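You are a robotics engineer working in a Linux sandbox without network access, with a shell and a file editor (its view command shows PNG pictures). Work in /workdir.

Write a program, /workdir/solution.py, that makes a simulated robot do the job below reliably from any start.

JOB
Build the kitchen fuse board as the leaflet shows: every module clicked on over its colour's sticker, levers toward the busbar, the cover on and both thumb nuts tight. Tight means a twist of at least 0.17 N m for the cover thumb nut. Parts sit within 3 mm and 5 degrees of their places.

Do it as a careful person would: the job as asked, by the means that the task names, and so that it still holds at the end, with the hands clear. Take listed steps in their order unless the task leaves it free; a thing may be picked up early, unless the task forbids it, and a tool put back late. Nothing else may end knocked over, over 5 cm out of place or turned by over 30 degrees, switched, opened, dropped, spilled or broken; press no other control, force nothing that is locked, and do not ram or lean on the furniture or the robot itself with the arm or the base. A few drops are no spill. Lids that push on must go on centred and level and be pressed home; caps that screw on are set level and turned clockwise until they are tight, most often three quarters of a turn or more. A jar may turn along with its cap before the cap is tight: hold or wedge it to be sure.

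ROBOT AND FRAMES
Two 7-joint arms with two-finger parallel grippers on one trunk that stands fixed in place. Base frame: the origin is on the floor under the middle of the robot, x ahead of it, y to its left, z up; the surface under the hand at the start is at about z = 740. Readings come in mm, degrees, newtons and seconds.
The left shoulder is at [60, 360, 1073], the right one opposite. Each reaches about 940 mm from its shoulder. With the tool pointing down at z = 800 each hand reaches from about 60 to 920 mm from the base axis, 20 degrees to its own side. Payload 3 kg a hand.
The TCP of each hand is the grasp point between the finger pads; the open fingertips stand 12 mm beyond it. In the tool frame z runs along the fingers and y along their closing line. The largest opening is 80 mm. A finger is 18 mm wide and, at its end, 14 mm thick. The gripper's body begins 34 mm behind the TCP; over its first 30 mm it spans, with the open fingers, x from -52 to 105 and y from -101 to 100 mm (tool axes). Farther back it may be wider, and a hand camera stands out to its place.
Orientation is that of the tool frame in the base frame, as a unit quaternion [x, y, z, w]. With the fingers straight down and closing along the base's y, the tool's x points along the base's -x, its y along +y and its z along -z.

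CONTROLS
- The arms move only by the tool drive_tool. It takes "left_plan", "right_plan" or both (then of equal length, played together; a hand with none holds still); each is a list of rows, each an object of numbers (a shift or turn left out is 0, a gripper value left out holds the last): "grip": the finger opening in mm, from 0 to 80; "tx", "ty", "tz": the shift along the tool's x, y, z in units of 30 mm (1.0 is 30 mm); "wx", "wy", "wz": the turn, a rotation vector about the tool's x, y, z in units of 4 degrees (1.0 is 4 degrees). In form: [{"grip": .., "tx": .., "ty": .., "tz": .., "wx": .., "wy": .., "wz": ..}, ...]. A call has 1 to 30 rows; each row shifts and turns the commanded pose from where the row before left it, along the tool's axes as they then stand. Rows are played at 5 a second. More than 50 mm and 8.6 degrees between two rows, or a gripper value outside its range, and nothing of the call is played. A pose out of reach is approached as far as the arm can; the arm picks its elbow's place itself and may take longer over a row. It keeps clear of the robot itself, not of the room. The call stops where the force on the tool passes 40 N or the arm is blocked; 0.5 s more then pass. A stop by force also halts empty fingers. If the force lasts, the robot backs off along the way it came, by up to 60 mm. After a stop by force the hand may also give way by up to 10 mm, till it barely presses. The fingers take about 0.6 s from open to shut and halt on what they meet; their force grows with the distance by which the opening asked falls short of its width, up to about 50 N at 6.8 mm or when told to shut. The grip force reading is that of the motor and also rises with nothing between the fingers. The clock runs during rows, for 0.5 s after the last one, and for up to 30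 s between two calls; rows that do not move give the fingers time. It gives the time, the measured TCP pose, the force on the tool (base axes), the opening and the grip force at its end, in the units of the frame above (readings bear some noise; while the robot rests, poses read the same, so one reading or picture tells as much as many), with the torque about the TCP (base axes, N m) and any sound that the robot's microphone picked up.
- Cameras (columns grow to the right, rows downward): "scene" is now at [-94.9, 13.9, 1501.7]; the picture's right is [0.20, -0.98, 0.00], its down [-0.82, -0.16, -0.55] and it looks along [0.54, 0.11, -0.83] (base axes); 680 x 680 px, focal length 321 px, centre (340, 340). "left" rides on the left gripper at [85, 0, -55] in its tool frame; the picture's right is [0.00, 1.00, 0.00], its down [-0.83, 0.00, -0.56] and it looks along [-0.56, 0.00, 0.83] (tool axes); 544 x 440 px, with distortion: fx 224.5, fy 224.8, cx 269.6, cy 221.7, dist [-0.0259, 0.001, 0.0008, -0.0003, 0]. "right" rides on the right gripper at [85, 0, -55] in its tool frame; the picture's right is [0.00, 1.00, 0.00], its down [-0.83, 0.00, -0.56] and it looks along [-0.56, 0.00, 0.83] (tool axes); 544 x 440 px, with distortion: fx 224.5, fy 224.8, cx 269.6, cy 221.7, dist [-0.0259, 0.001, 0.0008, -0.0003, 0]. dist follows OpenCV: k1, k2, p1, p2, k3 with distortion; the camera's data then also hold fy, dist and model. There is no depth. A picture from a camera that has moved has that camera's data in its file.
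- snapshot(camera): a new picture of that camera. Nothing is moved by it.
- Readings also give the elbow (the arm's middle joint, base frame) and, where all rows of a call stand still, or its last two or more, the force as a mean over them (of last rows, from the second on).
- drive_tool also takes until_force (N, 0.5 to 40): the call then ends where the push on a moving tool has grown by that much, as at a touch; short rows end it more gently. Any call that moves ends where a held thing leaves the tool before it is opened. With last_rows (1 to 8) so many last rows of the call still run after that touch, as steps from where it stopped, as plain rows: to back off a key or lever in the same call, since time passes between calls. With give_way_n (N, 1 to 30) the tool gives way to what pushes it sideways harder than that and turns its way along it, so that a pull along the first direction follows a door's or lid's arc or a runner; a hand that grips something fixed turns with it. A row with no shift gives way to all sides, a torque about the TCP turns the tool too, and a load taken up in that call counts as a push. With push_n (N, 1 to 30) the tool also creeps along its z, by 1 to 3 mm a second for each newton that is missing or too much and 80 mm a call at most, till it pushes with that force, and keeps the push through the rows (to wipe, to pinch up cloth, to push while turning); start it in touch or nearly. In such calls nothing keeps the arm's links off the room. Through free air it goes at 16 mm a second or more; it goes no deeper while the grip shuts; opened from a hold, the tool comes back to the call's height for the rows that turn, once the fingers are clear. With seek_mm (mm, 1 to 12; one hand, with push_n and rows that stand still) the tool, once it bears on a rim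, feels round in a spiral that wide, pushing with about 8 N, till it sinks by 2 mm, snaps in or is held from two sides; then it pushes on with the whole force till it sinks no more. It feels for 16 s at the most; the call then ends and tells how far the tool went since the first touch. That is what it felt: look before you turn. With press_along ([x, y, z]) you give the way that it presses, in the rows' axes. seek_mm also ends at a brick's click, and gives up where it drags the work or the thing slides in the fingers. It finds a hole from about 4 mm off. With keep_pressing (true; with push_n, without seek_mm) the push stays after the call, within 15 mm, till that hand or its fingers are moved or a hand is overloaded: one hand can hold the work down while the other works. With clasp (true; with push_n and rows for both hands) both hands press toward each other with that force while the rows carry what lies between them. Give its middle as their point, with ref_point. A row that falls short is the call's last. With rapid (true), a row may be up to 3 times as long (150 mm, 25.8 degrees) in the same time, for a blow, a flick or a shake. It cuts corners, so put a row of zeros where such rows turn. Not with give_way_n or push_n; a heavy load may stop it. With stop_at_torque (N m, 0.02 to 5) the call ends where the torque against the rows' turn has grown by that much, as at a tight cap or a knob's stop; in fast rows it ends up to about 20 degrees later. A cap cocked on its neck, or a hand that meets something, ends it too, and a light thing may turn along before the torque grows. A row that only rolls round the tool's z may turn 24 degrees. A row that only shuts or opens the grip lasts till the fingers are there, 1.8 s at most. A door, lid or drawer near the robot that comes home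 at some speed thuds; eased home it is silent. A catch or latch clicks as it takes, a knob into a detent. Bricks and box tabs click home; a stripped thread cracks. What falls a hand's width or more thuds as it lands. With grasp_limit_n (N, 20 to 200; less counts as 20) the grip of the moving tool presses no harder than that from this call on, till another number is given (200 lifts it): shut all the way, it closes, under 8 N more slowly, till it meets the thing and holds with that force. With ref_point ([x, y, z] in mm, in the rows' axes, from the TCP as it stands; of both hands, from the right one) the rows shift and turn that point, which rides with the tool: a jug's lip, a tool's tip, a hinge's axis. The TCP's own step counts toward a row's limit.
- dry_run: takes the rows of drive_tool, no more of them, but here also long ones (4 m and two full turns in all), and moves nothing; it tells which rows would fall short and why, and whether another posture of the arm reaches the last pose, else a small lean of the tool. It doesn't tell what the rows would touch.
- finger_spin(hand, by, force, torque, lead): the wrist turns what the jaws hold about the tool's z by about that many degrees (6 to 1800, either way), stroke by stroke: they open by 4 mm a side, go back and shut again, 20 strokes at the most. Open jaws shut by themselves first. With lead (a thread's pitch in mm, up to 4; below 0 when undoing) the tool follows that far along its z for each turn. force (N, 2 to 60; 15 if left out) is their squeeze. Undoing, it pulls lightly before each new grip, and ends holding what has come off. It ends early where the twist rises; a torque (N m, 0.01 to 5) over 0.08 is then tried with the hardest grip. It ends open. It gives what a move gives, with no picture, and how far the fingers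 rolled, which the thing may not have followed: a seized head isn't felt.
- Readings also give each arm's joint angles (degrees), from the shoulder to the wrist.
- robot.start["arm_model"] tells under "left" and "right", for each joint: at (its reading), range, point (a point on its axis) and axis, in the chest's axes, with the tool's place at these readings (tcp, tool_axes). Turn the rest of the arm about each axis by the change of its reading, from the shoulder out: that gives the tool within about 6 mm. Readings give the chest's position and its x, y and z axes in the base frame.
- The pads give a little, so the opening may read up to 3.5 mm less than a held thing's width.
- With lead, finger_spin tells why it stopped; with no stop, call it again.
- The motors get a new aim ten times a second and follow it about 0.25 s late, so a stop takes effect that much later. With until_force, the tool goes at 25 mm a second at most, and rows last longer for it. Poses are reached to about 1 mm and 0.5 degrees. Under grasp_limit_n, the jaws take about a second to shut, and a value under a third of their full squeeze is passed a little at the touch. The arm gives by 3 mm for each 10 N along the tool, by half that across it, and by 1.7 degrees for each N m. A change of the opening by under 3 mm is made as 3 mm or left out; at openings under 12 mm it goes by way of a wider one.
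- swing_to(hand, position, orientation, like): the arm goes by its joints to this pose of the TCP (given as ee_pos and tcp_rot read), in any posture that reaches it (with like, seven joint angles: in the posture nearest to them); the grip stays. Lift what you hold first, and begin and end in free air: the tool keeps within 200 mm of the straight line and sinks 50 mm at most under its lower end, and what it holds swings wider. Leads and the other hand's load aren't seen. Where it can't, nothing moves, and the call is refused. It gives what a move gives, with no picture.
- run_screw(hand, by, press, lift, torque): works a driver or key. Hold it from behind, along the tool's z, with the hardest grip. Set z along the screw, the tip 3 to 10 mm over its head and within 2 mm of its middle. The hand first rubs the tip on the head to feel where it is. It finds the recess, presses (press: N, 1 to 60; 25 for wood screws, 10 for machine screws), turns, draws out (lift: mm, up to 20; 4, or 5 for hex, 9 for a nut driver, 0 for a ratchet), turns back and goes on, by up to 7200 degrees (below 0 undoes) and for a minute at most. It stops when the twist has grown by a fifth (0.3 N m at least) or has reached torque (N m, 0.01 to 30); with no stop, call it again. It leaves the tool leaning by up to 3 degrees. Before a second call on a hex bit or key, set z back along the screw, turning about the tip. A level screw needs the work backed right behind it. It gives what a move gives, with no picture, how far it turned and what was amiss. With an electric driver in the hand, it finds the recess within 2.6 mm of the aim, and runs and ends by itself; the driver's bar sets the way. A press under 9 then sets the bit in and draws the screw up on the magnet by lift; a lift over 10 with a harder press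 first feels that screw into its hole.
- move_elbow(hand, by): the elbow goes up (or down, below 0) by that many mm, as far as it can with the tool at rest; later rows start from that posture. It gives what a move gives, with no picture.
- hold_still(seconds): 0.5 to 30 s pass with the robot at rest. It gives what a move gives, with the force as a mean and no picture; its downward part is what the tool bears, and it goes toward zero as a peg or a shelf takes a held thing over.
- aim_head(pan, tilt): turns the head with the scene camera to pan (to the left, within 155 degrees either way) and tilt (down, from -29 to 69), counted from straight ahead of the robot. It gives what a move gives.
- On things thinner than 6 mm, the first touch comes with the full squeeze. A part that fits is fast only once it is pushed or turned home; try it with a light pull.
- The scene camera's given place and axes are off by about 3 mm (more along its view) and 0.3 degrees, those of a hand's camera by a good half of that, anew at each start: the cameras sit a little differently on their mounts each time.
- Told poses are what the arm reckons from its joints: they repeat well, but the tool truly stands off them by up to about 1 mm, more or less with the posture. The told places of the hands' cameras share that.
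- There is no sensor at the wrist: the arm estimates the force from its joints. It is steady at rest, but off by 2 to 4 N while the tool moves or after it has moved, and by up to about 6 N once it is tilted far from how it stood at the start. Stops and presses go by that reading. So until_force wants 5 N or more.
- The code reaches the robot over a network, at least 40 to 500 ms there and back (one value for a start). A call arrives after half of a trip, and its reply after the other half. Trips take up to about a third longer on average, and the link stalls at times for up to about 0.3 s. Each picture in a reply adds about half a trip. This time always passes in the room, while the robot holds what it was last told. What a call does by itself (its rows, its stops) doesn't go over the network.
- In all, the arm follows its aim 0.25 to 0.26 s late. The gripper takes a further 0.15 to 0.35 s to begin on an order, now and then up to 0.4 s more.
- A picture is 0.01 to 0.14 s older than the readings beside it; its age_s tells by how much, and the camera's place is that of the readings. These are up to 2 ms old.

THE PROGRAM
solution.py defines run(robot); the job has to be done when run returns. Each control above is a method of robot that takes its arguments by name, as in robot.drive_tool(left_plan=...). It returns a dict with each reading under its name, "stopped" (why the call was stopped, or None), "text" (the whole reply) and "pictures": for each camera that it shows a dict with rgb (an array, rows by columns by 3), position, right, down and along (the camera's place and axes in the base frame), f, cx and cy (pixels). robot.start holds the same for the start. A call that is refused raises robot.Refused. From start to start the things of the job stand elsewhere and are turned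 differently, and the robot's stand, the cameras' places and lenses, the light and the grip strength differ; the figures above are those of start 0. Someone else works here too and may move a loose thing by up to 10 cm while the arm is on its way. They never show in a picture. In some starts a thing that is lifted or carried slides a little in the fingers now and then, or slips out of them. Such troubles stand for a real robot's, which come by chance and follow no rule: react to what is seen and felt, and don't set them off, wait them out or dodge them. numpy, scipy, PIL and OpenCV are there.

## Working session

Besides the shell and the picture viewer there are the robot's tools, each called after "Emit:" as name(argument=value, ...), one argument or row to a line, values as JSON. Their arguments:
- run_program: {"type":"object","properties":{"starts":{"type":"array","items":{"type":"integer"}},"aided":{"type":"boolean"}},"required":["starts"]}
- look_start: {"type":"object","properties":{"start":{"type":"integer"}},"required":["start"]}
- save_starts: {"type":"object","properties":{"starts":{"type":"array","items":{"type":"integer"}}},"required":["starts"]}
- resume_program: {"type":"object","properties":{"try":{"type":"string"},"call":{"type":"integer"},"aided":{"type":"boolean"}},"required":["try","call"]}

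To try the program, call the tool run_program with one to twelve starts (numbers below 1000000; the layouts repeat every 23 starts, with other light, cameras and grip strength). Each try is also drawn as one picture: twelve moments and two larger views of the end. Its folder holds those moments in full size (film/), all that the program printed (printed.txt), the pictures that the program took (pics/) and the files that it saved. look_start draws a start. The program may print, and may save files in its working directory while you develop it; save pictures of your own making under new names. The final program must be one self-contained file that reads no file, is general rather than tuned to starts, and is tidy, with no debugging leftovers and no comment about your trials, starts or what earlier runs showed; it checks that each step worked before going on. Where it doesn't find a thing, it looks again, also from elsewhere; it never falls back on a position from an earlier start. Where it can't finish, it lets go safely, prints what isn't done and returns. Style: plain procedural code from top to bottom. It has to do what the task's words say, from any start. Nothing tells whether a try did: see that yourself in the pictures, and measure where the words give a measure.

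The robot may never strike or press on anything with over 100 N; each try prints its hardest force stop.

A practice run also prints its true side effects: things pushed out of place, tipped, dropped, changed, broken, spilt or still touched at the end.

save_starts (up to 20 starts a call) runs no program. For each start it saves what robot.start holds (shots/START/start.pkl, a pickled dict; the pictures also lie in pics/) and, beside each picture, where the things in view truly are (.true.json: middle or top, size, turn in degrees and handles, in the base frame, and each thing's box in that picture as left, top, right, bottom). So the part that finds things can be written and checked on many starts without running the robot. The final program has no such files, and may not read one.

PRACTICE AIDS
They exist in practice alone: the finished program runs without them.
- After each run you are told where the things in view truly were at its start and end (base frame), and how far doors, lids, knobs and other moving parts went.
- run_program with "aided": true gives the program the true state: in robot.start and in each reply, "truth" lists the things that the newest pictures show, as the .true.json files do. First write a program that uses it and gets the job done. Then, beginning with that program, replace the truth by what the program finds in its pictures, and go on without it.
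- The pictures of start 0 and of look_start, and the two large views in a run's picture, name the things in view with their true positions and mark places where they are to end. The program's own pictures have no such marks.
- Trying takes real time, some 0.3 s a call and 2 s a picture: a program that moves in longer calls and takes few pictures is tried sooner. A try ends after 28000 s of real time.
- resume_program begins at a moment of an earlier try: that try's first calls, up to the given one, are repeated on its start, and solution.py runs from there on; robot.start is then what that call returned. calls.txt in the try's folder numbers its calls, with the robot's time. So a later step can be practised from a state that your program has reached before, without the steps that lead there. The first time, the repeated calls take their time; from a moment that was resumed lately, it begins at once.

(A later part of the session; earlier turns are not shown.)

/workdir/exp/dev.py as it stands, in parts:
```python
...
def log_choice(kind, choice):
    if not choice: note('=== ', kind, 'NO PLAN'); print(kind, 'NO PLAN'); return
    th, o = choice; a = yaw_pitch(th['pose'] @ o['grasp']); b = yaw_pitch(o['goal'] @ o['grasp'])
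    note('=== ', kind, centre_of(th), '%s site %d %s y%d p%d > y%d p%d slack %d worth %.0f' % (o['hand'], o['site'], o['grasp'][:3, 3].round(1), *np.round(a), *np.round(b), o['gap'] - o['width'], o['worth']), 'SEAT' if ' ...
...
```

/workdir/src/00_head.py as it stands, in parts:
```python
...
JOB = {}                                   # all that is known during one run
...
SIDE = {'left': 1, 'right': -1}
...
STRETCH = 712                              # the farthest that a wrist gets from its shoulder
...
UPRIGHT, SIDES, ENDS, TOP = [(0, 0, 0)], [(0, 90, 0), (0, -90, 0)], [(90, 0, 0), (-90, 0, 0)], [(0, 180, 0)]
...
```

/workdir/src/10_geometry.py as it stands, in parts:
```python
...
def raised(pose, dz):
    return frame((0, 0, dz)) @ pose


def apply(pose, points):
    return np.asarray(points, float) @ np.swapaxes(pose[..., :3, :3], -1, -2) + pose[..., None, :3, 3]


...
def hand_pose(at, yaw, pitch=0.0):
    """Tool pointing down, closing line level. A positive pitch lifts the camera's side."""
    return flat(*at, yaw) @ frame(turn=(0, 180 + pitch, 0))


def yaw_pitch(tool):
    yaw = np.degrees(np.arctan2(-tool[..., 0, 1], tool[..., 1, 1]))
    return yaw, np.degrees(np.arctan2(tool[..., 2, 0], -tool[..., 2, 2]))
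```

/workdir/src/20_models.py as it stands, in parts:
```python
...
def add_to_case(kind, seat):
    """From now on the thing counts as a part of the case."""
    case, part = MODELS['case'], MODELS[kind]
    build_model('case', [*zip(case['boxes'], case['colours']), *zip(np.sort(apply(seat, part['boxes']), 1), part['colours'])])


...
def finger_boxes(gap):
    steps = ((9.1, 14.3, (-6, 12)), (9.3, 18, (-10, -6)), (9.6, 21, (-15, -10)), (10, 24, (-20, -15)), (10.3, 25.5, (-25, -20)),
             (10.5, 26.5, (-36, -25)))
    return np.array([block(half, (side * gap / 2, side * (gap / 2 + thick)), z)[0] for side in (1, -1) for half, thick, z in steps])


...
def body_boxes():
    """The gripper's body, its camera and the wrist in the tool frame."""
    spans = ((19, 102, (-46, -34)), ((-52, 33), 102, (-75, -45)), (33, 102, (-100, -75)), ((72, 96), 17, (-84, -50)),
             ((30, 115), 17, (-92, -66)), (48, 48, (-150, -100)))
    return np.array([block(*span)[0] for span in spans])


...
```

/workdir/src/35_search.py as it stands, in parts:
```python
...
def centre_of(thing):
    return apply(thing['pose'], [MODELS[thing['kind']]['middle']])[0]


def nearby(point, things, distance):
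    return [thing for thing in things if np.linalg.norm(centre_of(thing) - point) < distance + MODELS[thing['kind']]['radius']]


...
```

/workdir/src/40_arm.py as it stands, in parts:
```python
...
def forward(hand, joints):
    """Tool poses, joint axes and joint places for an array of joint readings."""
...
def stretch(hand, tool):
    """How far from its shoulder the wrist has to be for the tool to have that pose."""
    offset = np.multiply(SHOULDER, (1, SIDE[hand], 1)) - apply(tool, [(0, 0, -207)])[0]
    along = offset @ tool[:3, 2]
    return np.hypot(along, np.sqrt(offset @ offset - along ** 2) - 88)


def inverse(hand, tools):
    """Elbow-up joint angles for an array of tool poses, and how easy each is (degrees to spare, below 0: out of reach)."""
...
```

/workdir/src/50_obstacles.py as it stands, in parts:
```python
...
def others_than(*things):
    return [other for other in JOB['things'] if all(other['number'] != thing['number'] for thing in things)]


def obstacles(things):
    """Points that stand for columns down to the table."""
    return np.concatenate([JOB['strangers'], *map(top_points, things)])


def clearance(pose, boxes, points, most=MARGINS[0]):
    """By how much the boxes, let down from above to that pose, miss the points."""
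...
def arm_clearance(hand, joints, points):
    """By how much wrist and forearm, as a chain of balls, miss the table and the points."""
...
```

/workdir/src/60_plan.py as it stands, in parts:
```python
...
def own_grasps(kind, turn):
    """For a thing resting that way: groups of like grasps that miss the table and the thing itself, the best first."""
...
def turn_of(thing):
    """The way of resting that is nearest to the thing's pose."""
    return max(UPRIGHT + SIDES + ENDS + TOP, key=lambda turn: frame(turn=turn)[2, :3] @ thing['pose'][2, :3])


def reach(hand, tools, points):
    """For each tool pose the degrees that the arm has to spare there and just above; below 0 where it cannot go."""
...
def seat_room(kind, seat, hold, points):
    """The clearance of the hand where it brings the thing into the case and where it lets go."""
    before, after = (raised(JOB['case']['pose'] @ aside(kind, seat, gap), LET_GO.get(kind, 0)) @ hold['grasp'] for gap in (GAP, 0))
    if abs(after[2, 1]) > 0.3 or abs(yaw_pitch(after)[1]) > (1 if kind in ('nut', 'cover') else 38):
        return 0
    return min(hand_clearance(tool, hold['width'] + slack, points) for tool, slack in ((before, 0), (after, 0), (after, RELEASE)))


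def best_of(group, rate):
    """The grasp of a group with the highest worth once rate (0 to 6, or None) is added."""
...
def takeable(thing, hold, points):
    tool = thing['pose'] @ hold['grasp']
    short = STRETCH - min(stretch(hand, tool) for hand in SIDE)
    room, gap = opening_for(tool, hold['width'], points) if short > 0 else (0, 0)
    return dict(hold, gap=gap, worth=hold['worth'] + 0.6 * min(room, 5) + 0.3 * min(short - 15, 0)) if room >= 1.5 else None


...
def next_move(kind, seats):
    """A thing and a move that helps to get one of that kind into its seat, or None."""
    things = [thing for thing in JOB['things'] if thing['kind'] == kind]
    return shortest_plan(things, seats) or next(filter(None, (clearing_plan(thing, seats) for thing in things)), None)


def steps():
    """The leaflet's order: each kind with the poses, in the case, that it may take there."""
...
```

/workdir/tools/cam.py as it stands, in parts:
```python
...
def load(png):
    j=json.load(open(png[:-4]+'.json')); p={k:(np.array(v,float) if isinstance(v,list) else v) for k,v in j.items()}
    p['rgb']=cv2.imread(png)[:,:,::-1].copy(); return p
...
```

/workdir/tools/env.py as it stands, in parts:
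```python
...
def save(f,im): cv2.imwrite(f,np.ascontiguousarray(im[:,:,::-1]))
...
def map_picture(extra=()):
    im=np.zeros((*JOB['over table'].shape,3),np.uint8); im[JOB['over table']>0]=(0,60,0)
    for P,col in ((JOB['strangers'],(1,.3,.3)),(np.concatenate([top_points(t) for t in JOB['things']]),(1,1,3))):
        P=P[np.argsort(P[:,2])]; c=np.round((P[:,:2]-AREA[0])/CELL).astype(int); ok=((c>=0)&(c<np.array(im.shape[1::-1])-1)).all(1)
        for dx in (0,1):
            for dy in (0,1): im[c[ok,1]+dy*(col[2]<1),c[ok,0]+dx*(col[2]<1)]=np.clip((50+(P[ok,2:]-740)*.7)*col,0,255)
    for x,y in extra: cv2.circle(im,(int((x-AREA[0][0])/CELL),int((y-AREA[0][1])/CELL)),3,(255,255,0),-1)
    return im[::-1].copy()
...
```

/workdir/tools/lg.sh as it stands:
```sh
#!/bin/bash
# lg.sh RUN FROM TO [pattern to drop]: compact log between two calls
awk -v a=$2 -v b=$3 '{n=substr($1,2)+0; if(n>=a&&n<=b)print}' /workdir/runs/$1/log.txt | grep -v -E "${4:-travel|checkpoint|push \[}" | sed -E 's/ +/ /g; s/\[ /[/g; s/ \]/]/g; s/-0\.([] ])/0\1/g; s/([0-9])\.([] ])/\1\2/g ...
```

View /workdir/view/f.png

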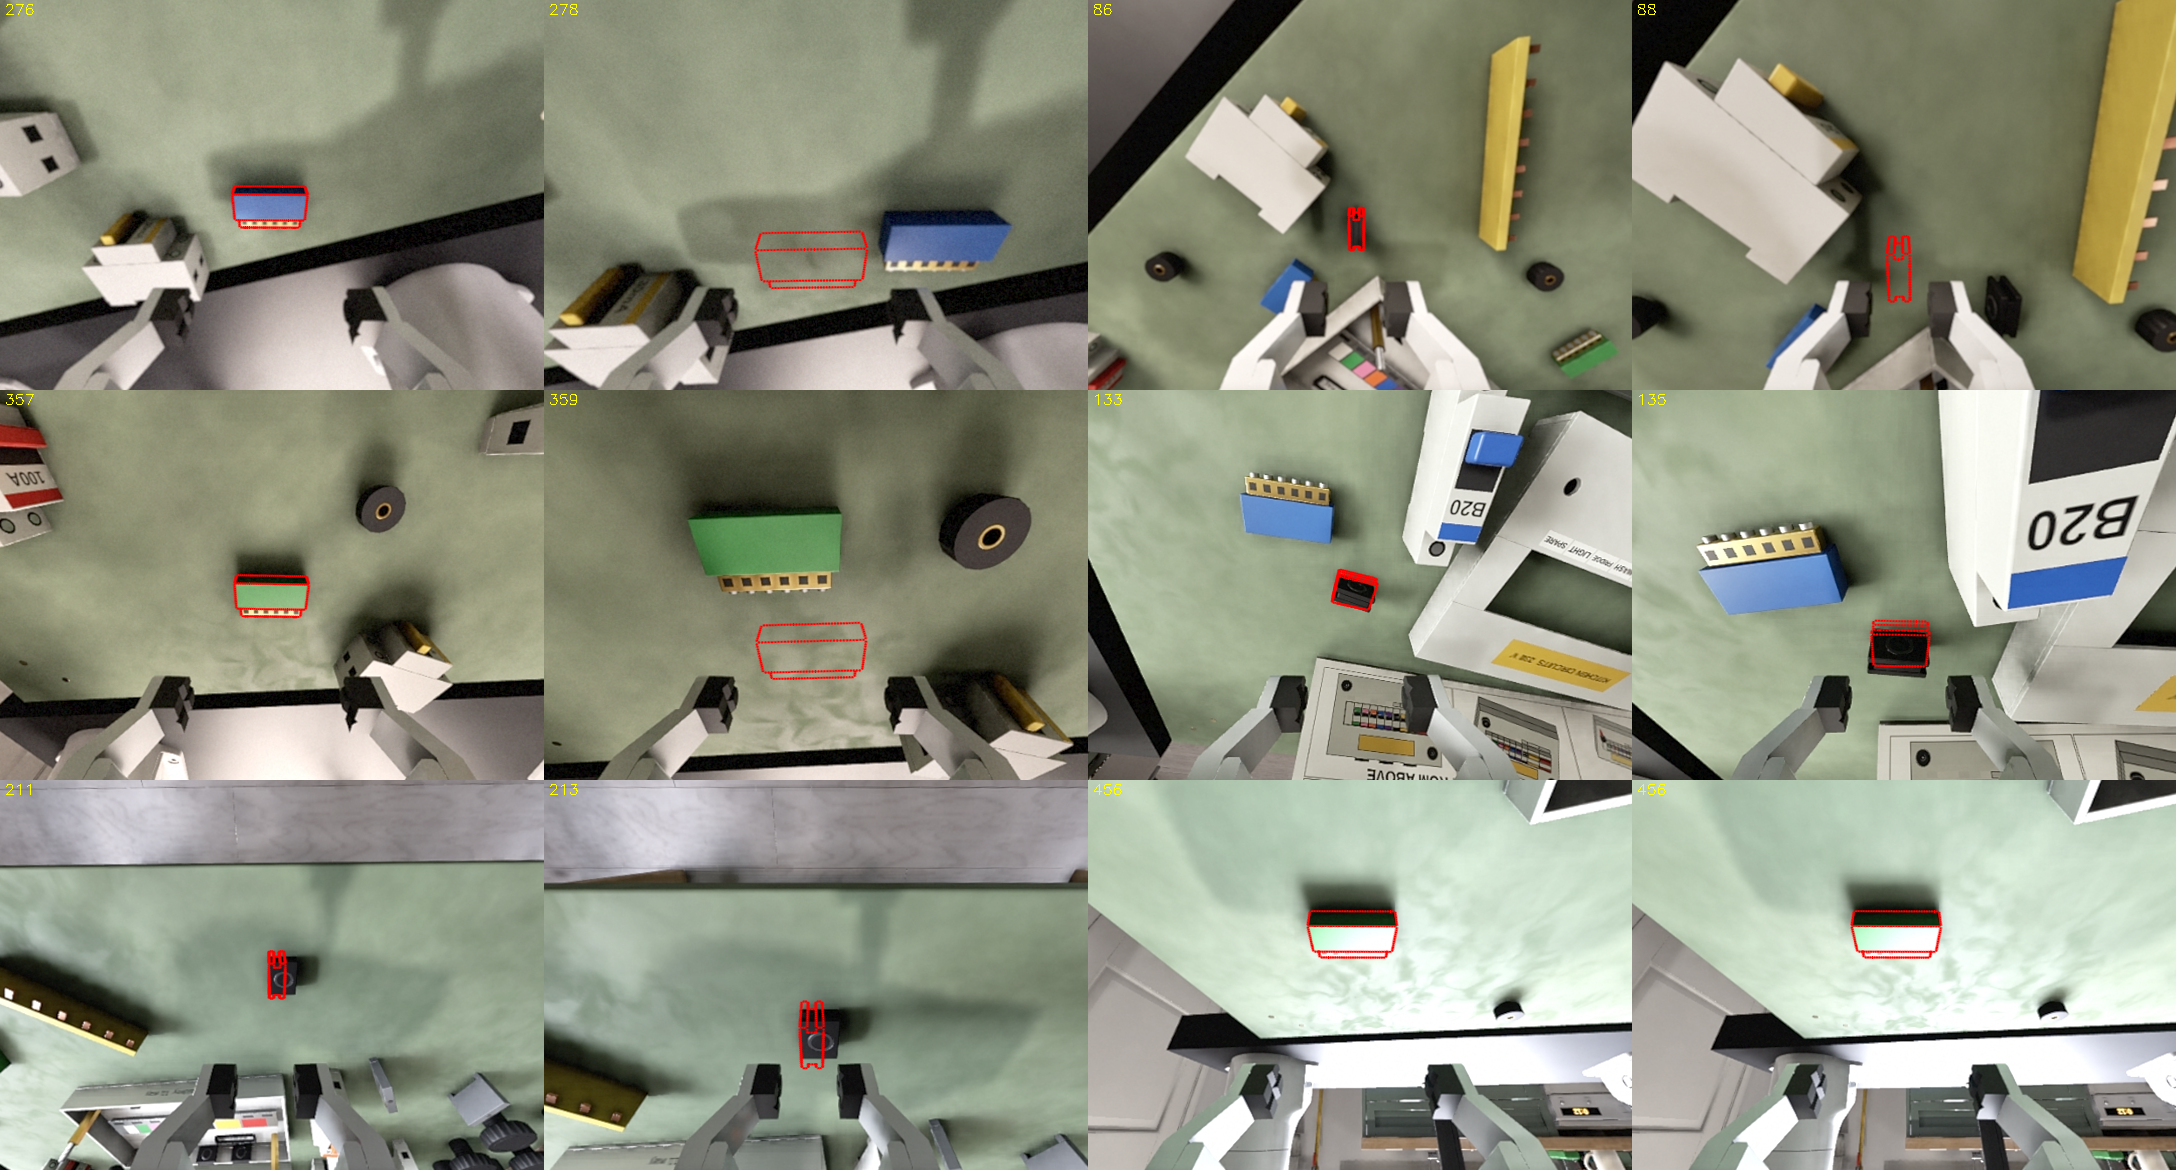

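```bash
cd /workdir && cat tools/env.py tools/why.py tools/tplan.py; ls runs/017_start42 | grep -E "state|survey" | tail -3; grep "survey:" runs/017_start42/log.txt | tail -1
```

```text
import glob,pickle,json,time,sys
import os; os.environ['OFFLINE']='1'
exec(''.join(open(f).read() for f in sorted(glob.glob('/workdir/src/*.py'))+['/workdir/exp/dev.py']))
np.set_printoptions(precision=2, suppress=True, linewidth=200)
for _k,_b in kind_blocks().items(): build_model(_k,_b)
M0=frame(CAMERA_AT,(0,CAMERA_LEAN,0))@frame(turn=(0,0,90)); JOB['mounts']={h:M0 for h in SIDE}
def tile(ims,cols):
    H=max(i.shape[0] for i in ims);W=max(i.shape[1] for i in ims)
    M=np.zeros(((len(ims)+cols-1)//cols*H,cols*W,3),np.uint8)
    for k,i in enumerate(ims): M[k//cols*H:k//cols*H+i.shape[0],k%cols*W:k%cols*W+i.shape[1]]=i
    return M
def save(f,im): cv2.imwrite(f,np.ascontiguousarray(im[:,:,::-1]))
def draw(view,things,others=(),size=None,scale=2,gamma=.7,pad=10):
    U=[]
    for t in things:
        P=apply(t['pose'],MODELS[t['kind']]['edges']); U.append(project(view,P[in_sight(view,P,[*things,*others])])[0])
    uv=np.concatenate(U) if U else np.zeros((0,2))
    if size and len(uv): lo=uv.min(0)-pad; hi=uv.max(0)+pad; s=size/(hi-lo).max()
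    else: lo=np.zeros(2); hi=np.array([544,390.]); s=size/544 if size else scale
    im=cv2.warpAffine((255*(view['image']/255)**gamma).astype(np.uint8),np.array([[s,0,-s*lo[0]],[0,s,-s*lo[1]]]),tuple(((hi-lo)*s).astype(int)),flags=cv2.INTER_CUBIC)
    for k,u in enumerate(U):
        for q in (u-lo)*s: cv2.circle(im,(int(q[0]*16),int(q[1]*16)),10,((255,0,0),(0,255,255),(255,0,255))[k%3],-1,cv2.LINE_AA,4)
    return im
def survey_views(folder):
    P=pickle.load(open(folder+'/survey.pkl','rb'))
    JOB['mounts']={h:M0 for h in SIDE}
    mk=lambda p:make_view(p,p['hand'],p['tcp'],p['gap'])
    C={h:np.array([calibrate(mk(p)) for p in P if p['hand']==h]) for h in SIDE}
    JOB['mounts']={h:frame(np.median(C[h],0))@M0 for h in SIDE}
    return [mk(p) for p in P],C
def truth(s):
    T={}
    for c in ['scene','left','right']:
        for t in json.load(open(f'/workdir/shots/{s%23}/pics/000_{c}.true.json'))['things']: T[(t['name'],tuple(t['centre']))]=t
    return list(T.values())
KIND={'fuse board case':'case','fuse board cover':'cover','cable entry grommet':'grommet','yellow busbar':'busbar','red isolator':'red module','yellow safety trip':'yellow module','black hob breaker':'dark module','purple oven breaker':'purple module','blue worktop breaker':'blue module','orange washer breaker':'orange module','pink fridge breaker':'pink module','green lighting breaker':'green module','blanking module':'white module','rail end stop':'end stop'}
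def true_things(s,V):
    out=[]
    for t in truth(s):
        k=KIND.get(t['name'])
        if not k: continue
        m=MODELS[k]['middle']; c=[]
        for tilt in ((90,-90) if t['tilt']>45 else (0,)):
          for dy in ((0,90,180,270) if tilt else (0,)):
            th=dict(kind=k,pose=flat(*t['centre'][:2],740.3+(m[2] if not tilt else t['size'][0]/2),t['yaw']+dy)@frame(turn=(0,tilt,0))@frame(-m))
            c.append(fit(th,V,np.array([3,3,.5,.1,.1,3.])))
        out.append(max(c,key=lambda r:r['sharpness']))
    return out
JOB['table']=740.0; JOB['tints']={}
PAL=np.array([[60,110,50],[255,255,255],[128,128,128],[0,130,130],[255,0,0],[255,220,0],[255,128,0],[255,130,200],[140,0,200],[0,90,255],[0,255,0]])
def paint(m): return (PAL[m.argmax(-1)]*(m.max(-1,keepdims=True)/255)).astype(np.uint8)
WANT=[('case',1),('cover',1),('busbar',1),('earth bar',1),('neutral bar',1)]+[(c+' module',1) for c in ('red','yellow','purple','blue','orange','pink','green','dark','white')]+[('end stop',2),('nut',2),('grommet',3)]
def against(s,t):
    c=[(np.linalg.norm(centre_of(t)[:2]-u['centre'][:2]),u) for u in truth(s) if KIND.get(u['name'])==t['kind']]
    if not c: return 'n/a'
    d,u=min(c,key=lambda a:a[0]); yaw=np.degrees(np.arctan2(t['pose'][1,0],t['pose'][0,0]))
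    return 'err %.1f'%d+(' yaw %.1f'%wrap(yaw-u['yaw']) if u['tilt']<45 else ' lying' if abs(t['pose'][2,2])<.5 else ' NOT LYING')
_d=pickle.load(open('/workdir/shots/0/start.pkl','rb')); JOB['arms']=_d['arm_model']; JOB['chest']=frame(_d['chest position']); JOB['hand']='left'
def scene_of(f):
    s=int(f.split('start')[1]); c=f'/workdir/view/scene{s}.pkl'
    import os
    if not os.path.exists(c):
        V,C=survey_views(f)
        for h in SIDE: balance(h,V)
        vol=colour_volume(V,*AREA); out=table_outline(vol)
        found=search(vol,V,[k for k,n in WANT for _ in range(n)],[],out)
        for i,t in enumerate(found): t['number']=i
        pickle.dump({'things':found,'over table':out,'strangers':strangers(V,found,out)},open(c,'wb'))
    JOB.update(pickle.load(open(c,'rb'))); JOB['case']=[t for t in JOB['things'] if t['kind']=='case'][0]
def map_picture(extra=()):
    im=np.zeros((*JOB['over table'].shape,3),np.uint8); im[JOB['over table']>0]=(0,60,0)
    for P,col in ((JOB['strangers'],(1,.3,.3)),(np.concatenate([top_points(t) for t in JOB['things']]),(1,1,3))):
        P=P[np.argsort(P[:,2])]; c=np.round((P[:,:2]-AREA[0])/CELL).astype(int); ok=((c>=0)&(c<np.array(im.shape[1::-1])-1)).all(1)
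        for dx in (0,1):
            for dy in (0,1): im[c[ok,1]+dy*(col[2]<1),c[ok,0]+dx*(col[2]<1)]=np.clip((50+(P[ok,2:]-740)*.7)*col,0,255)
    for x,y in extra: cv2.circle(im,(int((x-AREA[0][0])/CELL),int((y-AREA[0][1])/CELL)),3,(255,255,0),-1)
    return im[::-1].copy()
def records(folder):
    """logged fits of a run, each with its picture"""
    import re
    R=[]
    with open(folder+'/fits.pkl','rb') as f:
        while True:
            try: R.append(pickle.load(f))
            except EOFError: break
    if os.path.exists(folder+'/i%04d.png'%R[0]['call']):
        for r in R: r['view']['image']=np.ascontiguousarray(cv2.imread(folder+'/i%04d.png'%r['call'])[:,:,::-1])
        return R
    pics=[]
    for p in sorted(glob.glob(folder+'/pics/*.json')):
        j=json.load(open(p))
        if 'scene' not in p: pics.append((p,j))
    for r in R:
        p,j=min(pics,key=lambda a:np.linalg.norm(np.array(a[1]['position'])-r['view']['camera'][:3,3])+100*np.linalg.norm(np.array(a[1]['along'])-r['view']['camera'][:3,2]))
        j=dict(j,rgb=cv2.imread(p[:-5]+'.png')[:,:,::-1]); r['view']['image']=make_view(j,'left',[0,0,0],0)['image']; r['pic']=p
    return R
def closeups(folder,kind):
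    D=pickle.load(open(folder+'/close.pkl','rb')); out=[]
    for s in D['shots']:
        if s['thing']['kind']==kind:
            s['view']['image']=cv2.imdecode(s['view']['image'],1); s['others']=[t for t in D['things'] if t['number']!=s['thing']['number']]; s['run']=folder; out.append(s)
    return out
exec(open('/workdir/tools/env.py').read())
f,kind=sys.argv[1],sys.argv[2]; scene_of(f); want=int(sys.argv[3]) if len(sys.argv)>3 else 0
for k,seats in steps():
    if k==kind and want==0: break
    if k==kind: want-=1
    c=[t for t in JOB['things'] if t['kind']==k and 'seat' not in t]
    if c: c[0]['seat']=1; c[0]['pose']=JOB['case']['pose']@seats[0]
for th in [t for t in JOB['things'] if t['kind']==kind and 'seat' not in t]:
    pts=obstacles(others_than(th)); print(kind,centre_of(th),turn_of(th),[(t['kind'],centre_of(t)[:2].round()) for t in nearby(centre_of(th),others_than(th),70)])
    for g in own_grasps(kind,turn_of(th)):
        h=best_of(g,lambda h:takeable(th,h,pts)); t=th['pose']@g[0]['grasp']
        s='site %d n%d y%d p%d'%(g[0]['site'],len(g),*np.round(yaw_pitch(t)))
        if not h: print(' ',s,'no room: body',clearance(t,body_boxes(),pts),'strangers',clearance(t,body_boxes(),JOB['strangers']),'fingers',clearance(t,finger_boxes(g[0]['width']+6),pts)); continue
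        t=th['pose']@h['grasp']; print(' ',s,'gap',h['gap'],'reach',[(round(reach(x,t[None],pts)[0]),round(inverse(x,t[None])[1][0])) for x in SIDE], 'seat',[seat_room(kind,s_,h,pts) for s_ in seats] if turn_of(th) in UPRIGHT else '')
    save('view/a.png',cv2.resize(map_picture([centre_of(th)[:2]]),None,fx=2,fy=2,interpolation=0))
exec(open('/workdir/tools/env.py').read())
for f in sys.argv[2:]:
    scene_of(f); T0=time.time(); s=f.split('start')[1]; total=0; low=[]
    build_model('case',kind_blocks()['case'])
    for kind,seats in steps():
        out=[]; t0=time.time()
        for k in range(8):
            c=next_move(kind,seats)
            if not c: out.append('NO PLAN'); th=next((t for t in JOB['things'] if t['kind']==kind),None); break
            th,o=c; total+=1
            JOB['hand']=o['hand']; a=yaw_pitch(th['pose']@o['grasp']); b=yaw_pitch(o['goal']@o['grasp'])
            out.append(('' if th['kind']==kind else 'CLEAR '+th['kind']+' ')+'%s s%d %s y%d p%d>y%d p%d g%d w%.0f'%(o['hand'][0],o['site'],o['grasp'][:3,3].round(0).astype(int),*np.round(a),*np.round(b),o['gap']-o['width'],o['worth'])+('' if 'seat' in o else ' @%d,%d'%tuple(o['goal'][:2,3])))
            th['pose']=o['goal']
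            if 'seat' in o: break
        if th: JOB['things']=others_than(th)
        add_to_case(kind,seats[0])
        if sys.argv[1]=='v' or len(out)>3 or 'NO PLAN' in out: print(s,' %-13s %.1fs'%(kind,time.time()-t0),' | '.join(out))
        elif 'CLEAR' in ''.join(out): low.append(kind)
    print(s,'total',round(time.time()-T0),'moves',total,'clearing for',low)
state0721.pkl
state0761.pkl
survey.pkl
[935 1244s] survey: cover [ 563 -259] up 0.60; case [572 -78] up 0.31; white module [ 857 -300] (0, 90, 0) 0.60; end stop [840 -34] up 0.32; end stop [763  40] up 0.31; nut [406 173] up 0.26; nut [ 320 -354] up 0.24
```

```bash
cd /workdir && cat > tools/why2.py <<'EOF'
# why2.py STATEFILE [kind]
exec(open('/workdir/tools/env.py').read())
JOB.update(pickle.load(open(sys.argv[1],'rb')))
done = steps()[:len(steps()) - len(JOB['to do'])]
for kind, seats in done: add_to_case(kind, seats[0])
kind,seats=JOB['to do'][0]
if len(sys.argv)>2: kind=sys.argv[2]; seats=dict(steps())[kind]
for th in [t for t in JOB['things'] if t['kind']==kind]:
    pts=obstacles(others_than(th)); print(kind,centre_of(th),turn_of(th),[(t['kind'],centre_of(t)[:2].round()) for t in nearby(centre_of(th),others_than(th),90)])
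    for g in own_grasps(kind,turn_of(th)):
        h=best_of(g,lambda h:takeable(th,h,pts)); t=th['pose']@g[0]['grasp']
        s='site %d n%d y%d p%d'%(g[0]['site'],len(g),*np.round(yaw_pitch(t)))
        st=min(stretch(x,th['pose']@h_['grasp']) for x in SIDE for h_ in g)
        if not h: print(' ',s,'stretch %.0f'%st,'' if st>STRETCH else ('no room: body',clearance(t,body_boxes(),pts),'strangers',clearance(t,body_boxes(),JOB['strangers']),'fingers',clearance(t,finger_boxes(g[0]['width']+6),pts))); continue
        t=th['pose']@h['grasp']; print(' ',s,'stretch %.0f'%st,'gap',h['gap'],'reach',[(round(reach(x,t[None],pts)[0]),round(inverse(x,t[None])[1][0]),round(arm_clearance(x,inverse(x,t[None])[0][0],pts))) for x in SIDE], 'seat',[seat_room(kind,s_,h,pts) for s_ in seats] if turn_of(th) in UPRIGHT else '')
    save('view/a.png',cv2.resize(map_picture([centre_of(th)[:2]]),None,fx=2,fy=2,interpolation=0))
t0=time.time(); c=next_move(kind,seats); log_choice(kind,c); print(time.time()-t0)
EOF
export OMP_NUM_THREADS=1; python tools/why2.py runs/017_start42/state0761.pkl; cp view/a.png view/a1.png; ls runs/017_start59/state* | tail -1; python tools/why2.py $(ls runs/017_start59/state* | tail -1); python -c "
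import cv2,numpy as np
cv2.imwrite('view/a.png',np.hstack([cv2.imread('view/a1.png'),cv2.imread('view/a.png')]))"
```

```text
white module [ 857.34 -300.18  747.74] (0, 90, 0) []
  site 0 n22 y71 p0 stretch 729 
  site 0 n10 y71 p25 stretch 773 
  site 0 n22 y71 p-25 stretch 701 gap 59.0 reach [(-1, -1, -56), (-1, 21, -18)] seat 
  site 0 n21 y71 p-30 stretch 698 gap 59.0 reach [(-1, -1, -58), (-1, 21, -26)] seat 
  site 0 n21 y71 p-35 stretch 696 gap 59.0 reach [(-1, -1, -58), (-1, 22, -33)] seat 
  site 0 n16 y71 p50 stretch 823 
  site 0 n13 y71 p55 stretch 833 
  site 0 n22 y-109 p0 stretch 729 
  site 0 n22 y-109 p25 stretch 701 gap 59.0 reach [(-1, -1, -56), (-1, 20, -18)] seat 
  site 0 n10 y-109 p-25 stretch 773 
  site 0 n11 y-109 p-30 stretch 783 
  site 0 n10 y-109 p-35 stretch 792 
  site 0 n7 y-109 p50 stretch 693 ('no room: body', 0, 'strangers', 0, 'fingers', 12)
  site 0 n3 y-109 p55 stretch 694 ('no room: body', 0, 'strangers', 0, 'fingers', 12)
  site 2 n27 y-19 p0 stretch 714 
  site 2 n15 y-19 p25 stretch 801 
  site 2 n26 y-19 p-25 stretch 648 ('no room: body', 0, 'strangers', 0, 'fingers', 12)
  site 2 n26 y-19 p-30 stretch 641 ('no room: body', 0, 'strangers', 0, 'fingers', 12)
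  site 2 n23 y-19 p-35 stretch 634 ('no room: body', 0, 'strangers', 0, 'fingers', 12)
  site 2 n19 y-19 p50 stretch 888 
  site 2 n17 y-19 p55 stretch 905 
  site 2 n28 y161 p0 stretch 714 
  site 2 n26 y161 p25 stretch 648 ('no room: body', 0, 'strangers', 0, 'fingers', 12)
  site 2 n15 y161 p-25 stretch 801 
  site 2 n15 y161 p-30 stretch 819 
  site 2 n14 y161 p-35 stretch 835 
  site 2 n20 y161 p50 stretch 625 ('no room: body', 0, 'strangers', 0, 'fingers', 12)
  site 2 n15 y161 p55 stretch 624 ('no room: body', 0, 'strangers', 0, 'fingers', 12)
[761 0s] ===  white module NO PLAN
white module NO PLAN
0.7517213821411133
runs/017_start59/state0627.pkl
purple module [905.24 -34.05 776.11] (0, 0, 0) [('pink module', array([850.,   9.]))]
  site 0 n60 y166 p0 stretch 812 
  site 0 n52 y166 p15 stretch 773 
  site 0 n52 y166 p-15 stretch 857 
  site 0 n51 y166 p27 stretch 749 
  site 0 n51 y166 p-27 stretch 895 
  site 0 n50 y166 p37 stretch 734 
  site 0 n50 y166 p-37 stretch 928 
  site 0 n58 y166 p48 stretch 720 
  site 0 n50 y166 p-45 stretch 953 
  site 0 n57 y166 p58 stretch 716 
  site 0 n60 y-14 p0 stretch 812 
  site 0 n52 y-14 p15 stretch 857 
  site 0 n52 y-14 p-15 stretch 773 
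  site 0 n51 y-14 p27 stretch 895 
  site 0 n51 y-14 p-27 stretch 749 
  site 0 n50 y-14 p37 stretch 928 
  site 0 n50 y-14 p-37 stretch 734 
  site 0 n58 y-14 p48 stretch 962 
  site 0 n50 y-14 p-45 stretch 726 
  site 0 n57 y-14 p58 stretch 991 
  site 1 n77 y76 p0 stretch 814 
  site 1 n77 y76 p15 stretch 838 
  site 1 n77 y76 p-15 stretch 787 
  site 1 n77 y76 p27 stretch 835 
  site 1 n77 y76 p-27 stretch 770 
  site 1 n77 y76 p37 stretch 835 
  site 1 n77 y76 p-37 stretch 759 
  site 1 n98 y76 p48 stretch 837 
  site 1 n77 y76 p-45 stretch 753 
  site 1 n98 y76 p58 stretch 842 
  site 1 n77 y-104 p0 stretch 814 
  site 1 n77 y-104 p15 stretch 787 
  site 1 n77 y-104 p-15 stretch 838 
  site 1 n77 y-104 p27 stretch 770 
  site 1 n77 y-104 p-27 stretch 835 
  site 1 n77 y-104 p37 stretch 759 
  site 1 n77 y-104 p-37 stretch 835 
  site 1 n98 y-104 p48 stretch 749 
  site 1 n77 y-104 p-45 stretch 837 
  site 1 n98 y-104 p58 stretch 746 
[627 0s] ===  purple module NO PLAN
purple module NO PLAN
7.0925164222717285
```

View /workdir/view/a.png

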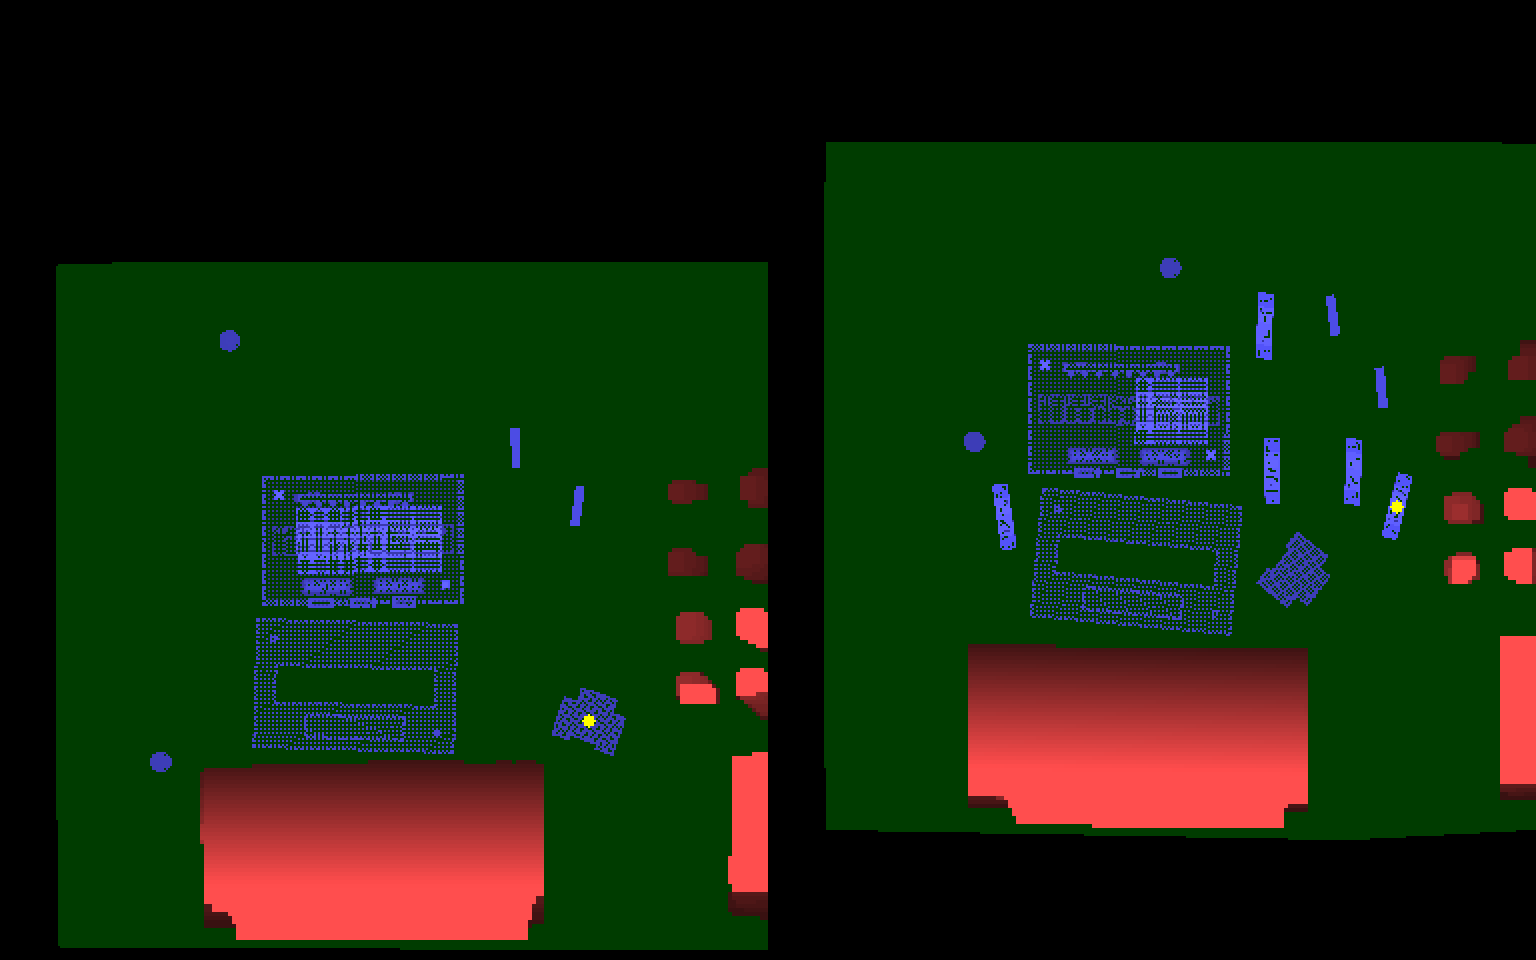

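```bash
cd /workdir && W=200 tools/lg.sh 017_start41 785 836 "checkpoint|push \[" | cut -c1-260; awk '$1>=798 && $1<=806' runs/017_start41/trace.txt | cut -c1-130; ls runs/017_start41/film; ls runs/017_start41/pics | tail -40 | tr '\n' ' '
```

```text
[785] ! ['heard: snap']
[786] ## pressed off [0.2 0 -0.5] turn [0.2 0.6 -0.3] F [1.9 0.5 -2.8] op 44.5
[789] fit case case shift [-0.3 0 -0.4] turn [0.1 0 0] sharp 0.55 n 1743 
[789] fit after pink module shift [0.2 0 0] turn [-0.1 -0.1 0] sharp 0.64 n 204 
[789] seated [-0.3 0.1 0] [0.1 0.1 0]
[789] === green module [736 -45.1 777.5] right site 0 [4 0 64.5] y-180 p0 > y-180 p0 slack 14 worth 19 SEAT
[790] travel right [732 -45.1 895.1] [-180 0] lifts 0 0 
[793] fit seen green module shift [0.6 0.3 -0.4] turn [0 0 -0.2] sharp 0.65 n 281 [0.58, 0.58, 0.58]
[795] fit seen green module shift [-0.1 -0.2 -0.4] turn [0.1 0 -0.1] sharp 0.60 n 292 [0.45, 0.45, 0.45]
[802] gripped 44.7 of 45.0 off [-0.3 -0.1 0]
[802] travel right [498.9 32.1 895.5] [-180 0] lifts 90 30 
[803] ! ['the held thing left the tool']
[803] travel right [498.9 32.1 895.5] [-180 0] lifts 0 30 
[805] travel right [330 -100 1050] [0 20] lifts 0 0 
[807] travel left [330 300 1050] [0 20] lifts 0 0 
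[834] survey: cover [566 -165] up 0.54; case [578 30] up 0.27; green module [727 -48] (0, -90, 0) 0.17; white module [865 -118] (0, 90, 0) 0.58; end stop [846 141] up 0.28; end stop [873 78] up 0.27; 
[834] === green module NO PLAN
[834] travel right [330 -100 1050] [0 20] lifts 0 0 
[836] travel left [330 300 1050] [0 20] lifts 0 0 
798 drive r [-154.2   78.6   71.9] [-180.    0.] F [ 0.6 -2.8 -1.9] T [25. -8. -1.] op 59.5  
799 drive r [-153.7   78.5   67.8] [-180.     0.1] F [ 0.8 -1.7 -2.2] T [ 4. -4.  7.] op 59.5  
800 drive r [-153.8   78.3   64.1] [180.   -0.3] F [ 1.1 -1.6 -2.8] T [3. 7. 6.] op 59.5  
801 drive r [-153.6   78.2   64. ] [180.    0.1] F [ 0.9 -1.6 -4.3] T [6. 6. 7.] op 59.5  
802 drive r [-153.6   78.2   64.1] [180.    0.1] F [ 0.7 -1.7 -4.3] T [6. 9. 8.] op 44.7  
803 drive r [-153.8   79.   153.6] [-180.    0.] F [-1.1  0.4 -2.1] T [ -8. -21.  -2.] op 15.5 STOP 
804 swing r [ 79.7  -0.1 186. ] [-179.7    0.2] F [ 1.   0.6 -4.4] T [-12.  14. -10.] op 0.0  
805 drive r [ 79.3   0.3 155.5] [-179.5    0. ] F [ 0.7 -1.9 -1.6] T [22. 18.  6.] op 0.0  
806 swing r [248.9 131.2 310.6] [ 0.1 20.2] F [ 0.5  0.1 -1.3] T [ -2. -14.   5.] op 0.0  
00_0s.png
01_66s.png
02_102s.png
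03_165s.png
04_229s.png
05_321s.png
06_446s.png
07_611s.png
08_806s.png
09_994s.png
10_1165s.png
11_1342s.png
964_left.json 964_left.png 965_right.json 965_right.png 968_left.json 968_left.png 969_right.json 969_right.png 971_left.json 971_left.png 972_right.json 972_right.png 974_left.json 974_left.png 975_right.json 975_right.png 977_left.json 977_left.png 978_right.json 978_right.png 985_left.json 985_left.png 986_right.json 986_right.png 988_left.json 988_left.png 989_right.json 989_right.png 991_left.json 991_left.png 992_right.json 992_right.png 994_left.json 994_left.png 995_right.json 995_right.png 997_left.json 997_left.png 998_right.json 998_right.png 
```

```bash
cd /workdir && python -c "
import cv2,numpy as np
a=[cv2.imread('runs/017_start41/pics/%s.png'%n) for n in ('991_left','992_right','994_left','995_right','997_left','998_right')]
cv2.imwrite('view/a.png',np.vstack([np.hstack(a[:3]),np.hstack(a[3:])]))"; grep -l "left the tool" runs/*/log.txt; grep -c "gripped" runs/01[4-7]*/log.txt | tr '\n' ' '
```

```text
runs/016_start38/log.txt
runs/017_start41/log.txt
runs/014_start24/log.txt:0 runs/014_start25/log.txt:0 runs/014_start26/log.txt:0 runs/014_start27/log.txt:0 runs/014_start28/log.txt:0 runs/014_start29/log.txt:0 runs/014_start31/log.txt:0 runs/014_start32/log.txt:0 runs/014_start34/log.txt:0 runs/014_start35/log.txt:0 runs/015_start0/log.txt:0 runs/016_start36/log.txt:13 runs/016_start38/log.txt:26 runs/017_start39/log.txt:24 runs/017_start40/log.txt:29 runs/017_start41/log.txt:22 runs/017_start42/log.txt:18 runs/017_start43/log.txt:32 runs/017_start44/log.txt:9 runs/017_start45/log.txt:30 runs/017_start59/log.txt:14 
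```

View /workdir/view/a.png

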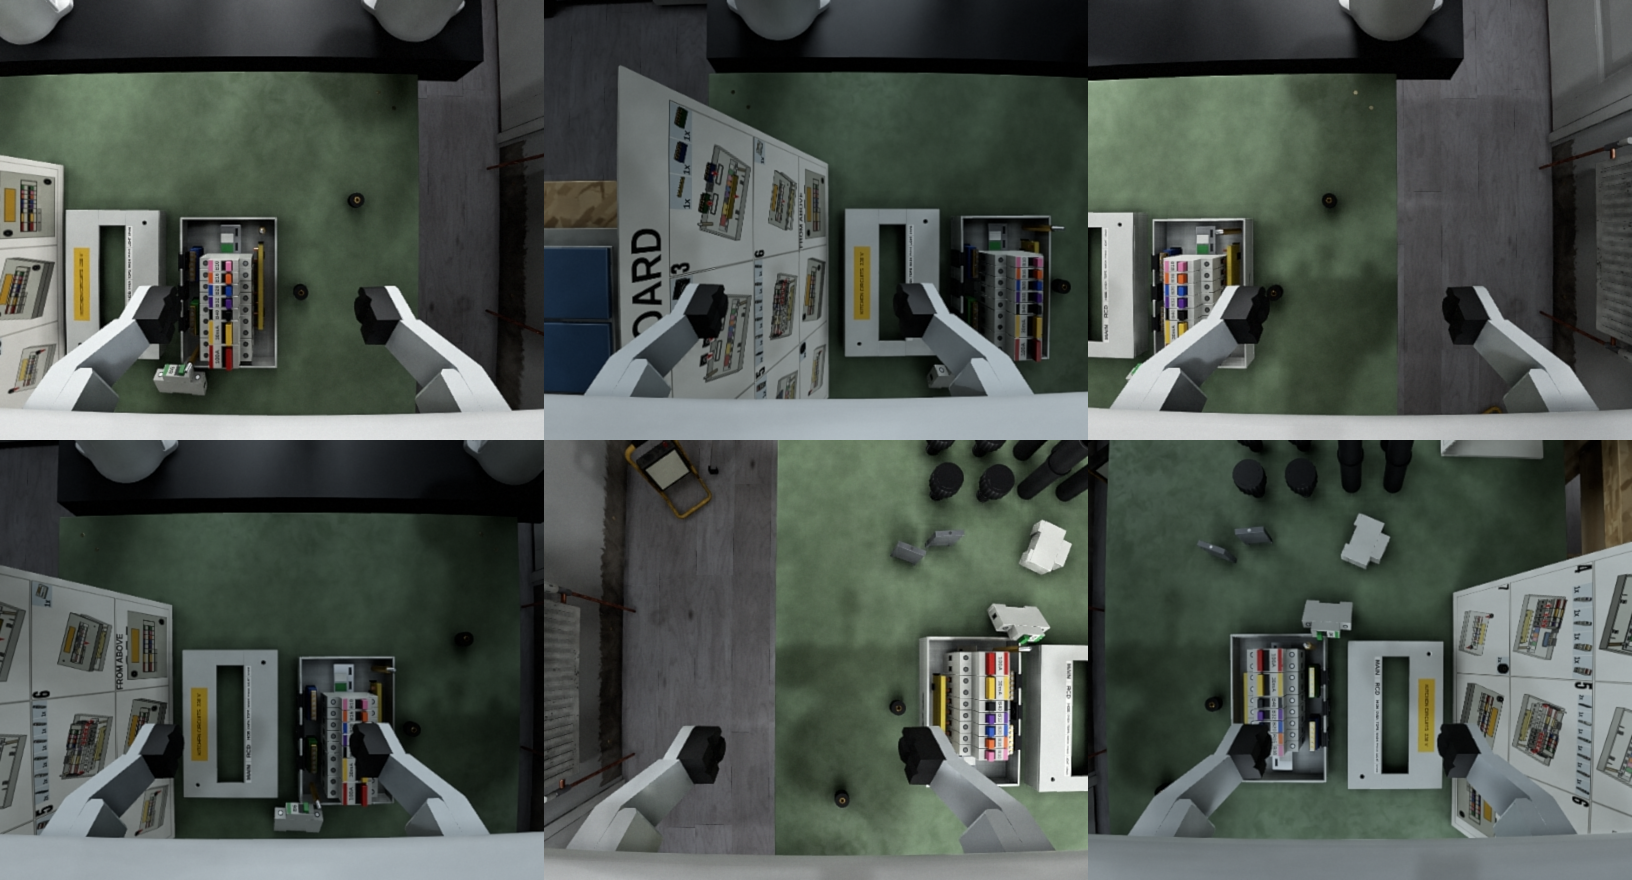

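```bash
cd /workdir && cat > /tmp/q.py <<'EOF'
exec(open('/workdir/tools/env.py').read())
import re
for f in sorted(glob.glob('runs/01[67]_*')):
    L=open(f+'/log.txt').read().split('\n')
    if not os.path.exists(f+'/trace.txt'): continue
    T={int(l.split()[0]):l for l in open(f+'/trace.txt')}
    for i,l in enumerate(L):
        if 'swing refused' in l:
            n=int(l[1:].split()[0]); S=sorted(glob.glob(f+'/state*.pkl')); st=pickle.load(open([s for s in S if int(s[-8:-4])<=n][-1],'rb'))
            g=[float(x) for x in re.findall(r'-?\d+\.?\d*',L[i-1].split('travel')[1])]; h=L[i-1].split()[3]
            goal=raised(hand_pose(g[:3],g[3],g[4]),g[6])
            m=max(k for k in T if k<=n and T[k].split()[2]==h[0])
            v=[float(x) for x in re.findall(r'-?\d+\.?\d*',T[m])][1:6]
            a=hand_pose(apply(st['case']['pose'],[v[:3]])[0],v[3],v[4])
            J=inverse(h,np.array([a,goal]))[0]; P=forward(h,np.linspace(J[0],J[1],21))[0][:,:3,3]
            print(f[-7:],h,a[:3,3].round(),v[3:5],'>',goal[:3,3].round(),g[3:5],J[0].round(),J[1].round(),'sink %.0f'%(min(P[0,2],P[-1,2])-P[:,2].min()))
EOF
python /tmp/q.py | sed -E 's/ +/ /g; s/\. / /g'; W=200 tools/lg.sh 016_start38 0 3000 "checkpoint|push \[" | grep -B4 -A3 "left the tool" | cut -c1-220; W=200 tools/lg.sh 017_start43 0 330 "travel|checkpoint|push \[|fit [cl]" | grep -E "===|poked|seated|lowered|sought|set down"
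```

```text
start39 right [ 380 -461 1330.] [-0.0, 0.0] > [269 169 855.] [84.0, -0.0] [-17 -35 0 113 0 102 -17.] [ 68 23 0 123 -0 34 -16.] sink 0
start39 left [ 799 300 1048.] [-180.0, 34.2] > [ 244 -294 905.] [-18.0, 0.0] [ 4 22 0 105 -8 19 -169.] [74 33 0 96 0 51 56.] sink 0
start39 left [564 317 816.] [-120.5, -34.7] > [360 288 851.] [-60.0, 55.0] [ -3 28 0 120 34 58 -149.] [ 28 15 0 141 -26 76 -13.] sink 2
start40 left [361 287 850.] [89.8, 54.7] > [430 320 819.] [-150.0, -35.0] [-10 2 0 162 70 59 18.] [ -0 16 0 139 20 57 -166.] sink 0
start42 right [543 193 794.] [-149.7, 37.1] > [ 617 -134 853.] [-90.0, 37.0] [ 44 49 0 93 -82 9 -87.] [ 16 27 0 118 61 41 56.] sink 0
start42 left [653 -75 855.] [-179.3, 0.1] > [ 237 -182 895.] [178.0, 50.0] [ 36 48 0 79 -0 53 -143.] [ 83 21 0 124 -70 53 -46.] sink 0
start44 right [548 195 825.] [-150.4, 37.1] > [665 -73 853.] [-90.0, 37.0] [ 45 46 0 95 -74 9 -94.] [ 20 35 0 105 58 42 65.] sink 0
start45 right [242 94 804.] [179.9, 49.4] > [ 278 -164 895.] [-120.0, -40.0] [ 80 24 0 135 -82 49 -28.] [ 47 -1 0 148 -9 72 -187.] sink 0
start59 right [ 380 -460 1330.] [0.1, 0.1] > [248 254 856.] [62.0, -0.0] [-17 -35 0 113 -0 102 -17.] [ 73 32 0 106 -0 42 11.] sink 0
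start59 right [371 124 823.] [176.6, 54.9] > [ 258 -147 879.] [-120.0, -35.0] [ 68 30 0 123 -88 51 -34.] [ 50 -2 0 152 -6 64 -185.] sink 0
[737] fit seen orange module shift [0.1 -0.3 0.4] turn [0 0 0.1] sharp 0.67 n 293 [0.61, 0.61, 0.6]
[749] gripped 44.5 of 45.0 off [0.1 0.1 0.4]
[749] travel left [538.2 144.7 895.1] [-94 0] lifts 30 60 
[750] travel left [538.2 144.7 895.1] [-94 0] lifts 0 60 
[751] ! swing_to ['stopped (left hand): the held thing left the tool']
[753] travel left [330 300 1050] [0 20] lifts 0 0 
[755] travel right [330 -100 1050] [0 20] lifts 0 0 
[782] survey: cover [568 -149] up 0.46; case [533 102] up 0.18; pink module [833 -38] up 0.31; orange module [701 96] up 0.27; green module [726 -29] up 0.25; white module [751 -154] (0, 90, 0) 0.47; 
[26] === grommet [310.7 -39.6 751.1] left site 0 [0 0 21.5] y143 p0 > y6 p0 slack 14 worth 20 SEAT
[58] ## lowered off [-0.1 0.1 16.8] turn [0 0.3 0.1] F [-1.2 -2.8 -1.6] op 11.2
[59] ## sought off [1.7 -0.7 -0.9] turn [0.6 0.6 0.5] F [2 -1.2 -0.9] op 11.2
[78] ## poked from 0.3 off [-0.2 -0.2 0.3] turn [-0.2 0.1 -0.1] F [-0.7 0.6 1] op 0.0
[81] seated [0.1 0.2 -0.1] [1 0.3 0.5]
[81] === grommet [382.4 -8.7 751.1] left site 0 [0 0 21.5] y153 p15 > y5 p15 slack 14 worth 19 SEAT
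[111] ## lowered off [-0.5 -0.4 7.6] turn [0.4 0.2 0] F [-2.6 0.3 -0.3] op 11.2
[127] ## poked from 0.0 off [0.1 -1 0.1] turn [-0.2 0.1 0] F [-0.2 -1.6 2.5] op 0.0
[130] seated [0 -0.2 0.7] [1.6 -1.4 0]
[130] === grommet NO PLAN
[159] === grommet [223.7 -85.2 746] left site 1 [-9.5 0 11.5] y-155 p0 > y60 p0 slack 14 worth 24 to [666.8 232.6]
[183] set down at 0.9 over table 3.26604374521105 48.939290865841485
[185] === grommet [673.3 242.7 745.8] left site 1 [-14 0 19.5] y60 p55 > y180 p-35 slack 14 worth 15 to [672.5 242.5]
[205] set down at -3.7 over table 10.574617434998459 11.320044064764375
[207] === grommet [672 242.2 751.4] left site 0 [0 0 21.5] y-90 p0 > y5 p0 slack 14 worth 20 SEAT
[250] === grommet [685.4 243.4 745.7] right site 1 [-14 0 19.5] y180 p55 > y120 p-35 slack 14 worth 10 to [232.5 137.5]
[272] set down at 0.2 over table 5.145192522067646 6.720030033302578
[274] === grommet [233 137.7 751.4] right site 0 [0 0 21.5] y30 p0 > y-175 p0 slack 14 worth 20 SEAT
[306] ## lowered off [0.2 -0.3 8.2] turn [0.1 -0.3 -0.1] F [3.9 0.2 3.1] op 11.2
[320] ## poked from 3.3 off [-0.3 0.3 3.3] turn [-0.1 -0.1 0] F [-0.1 -0.8 1.8] op 0.0
[323] seated [-0.1 -2.1 -0.4] [-0.7 0 0.2]
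[323] === busbar [497.1 219.4 753.4] right site 0 [-1 4.3 25.5] y-36 p0 > y-175 p0 slack 13 worth 20 SEAT
```

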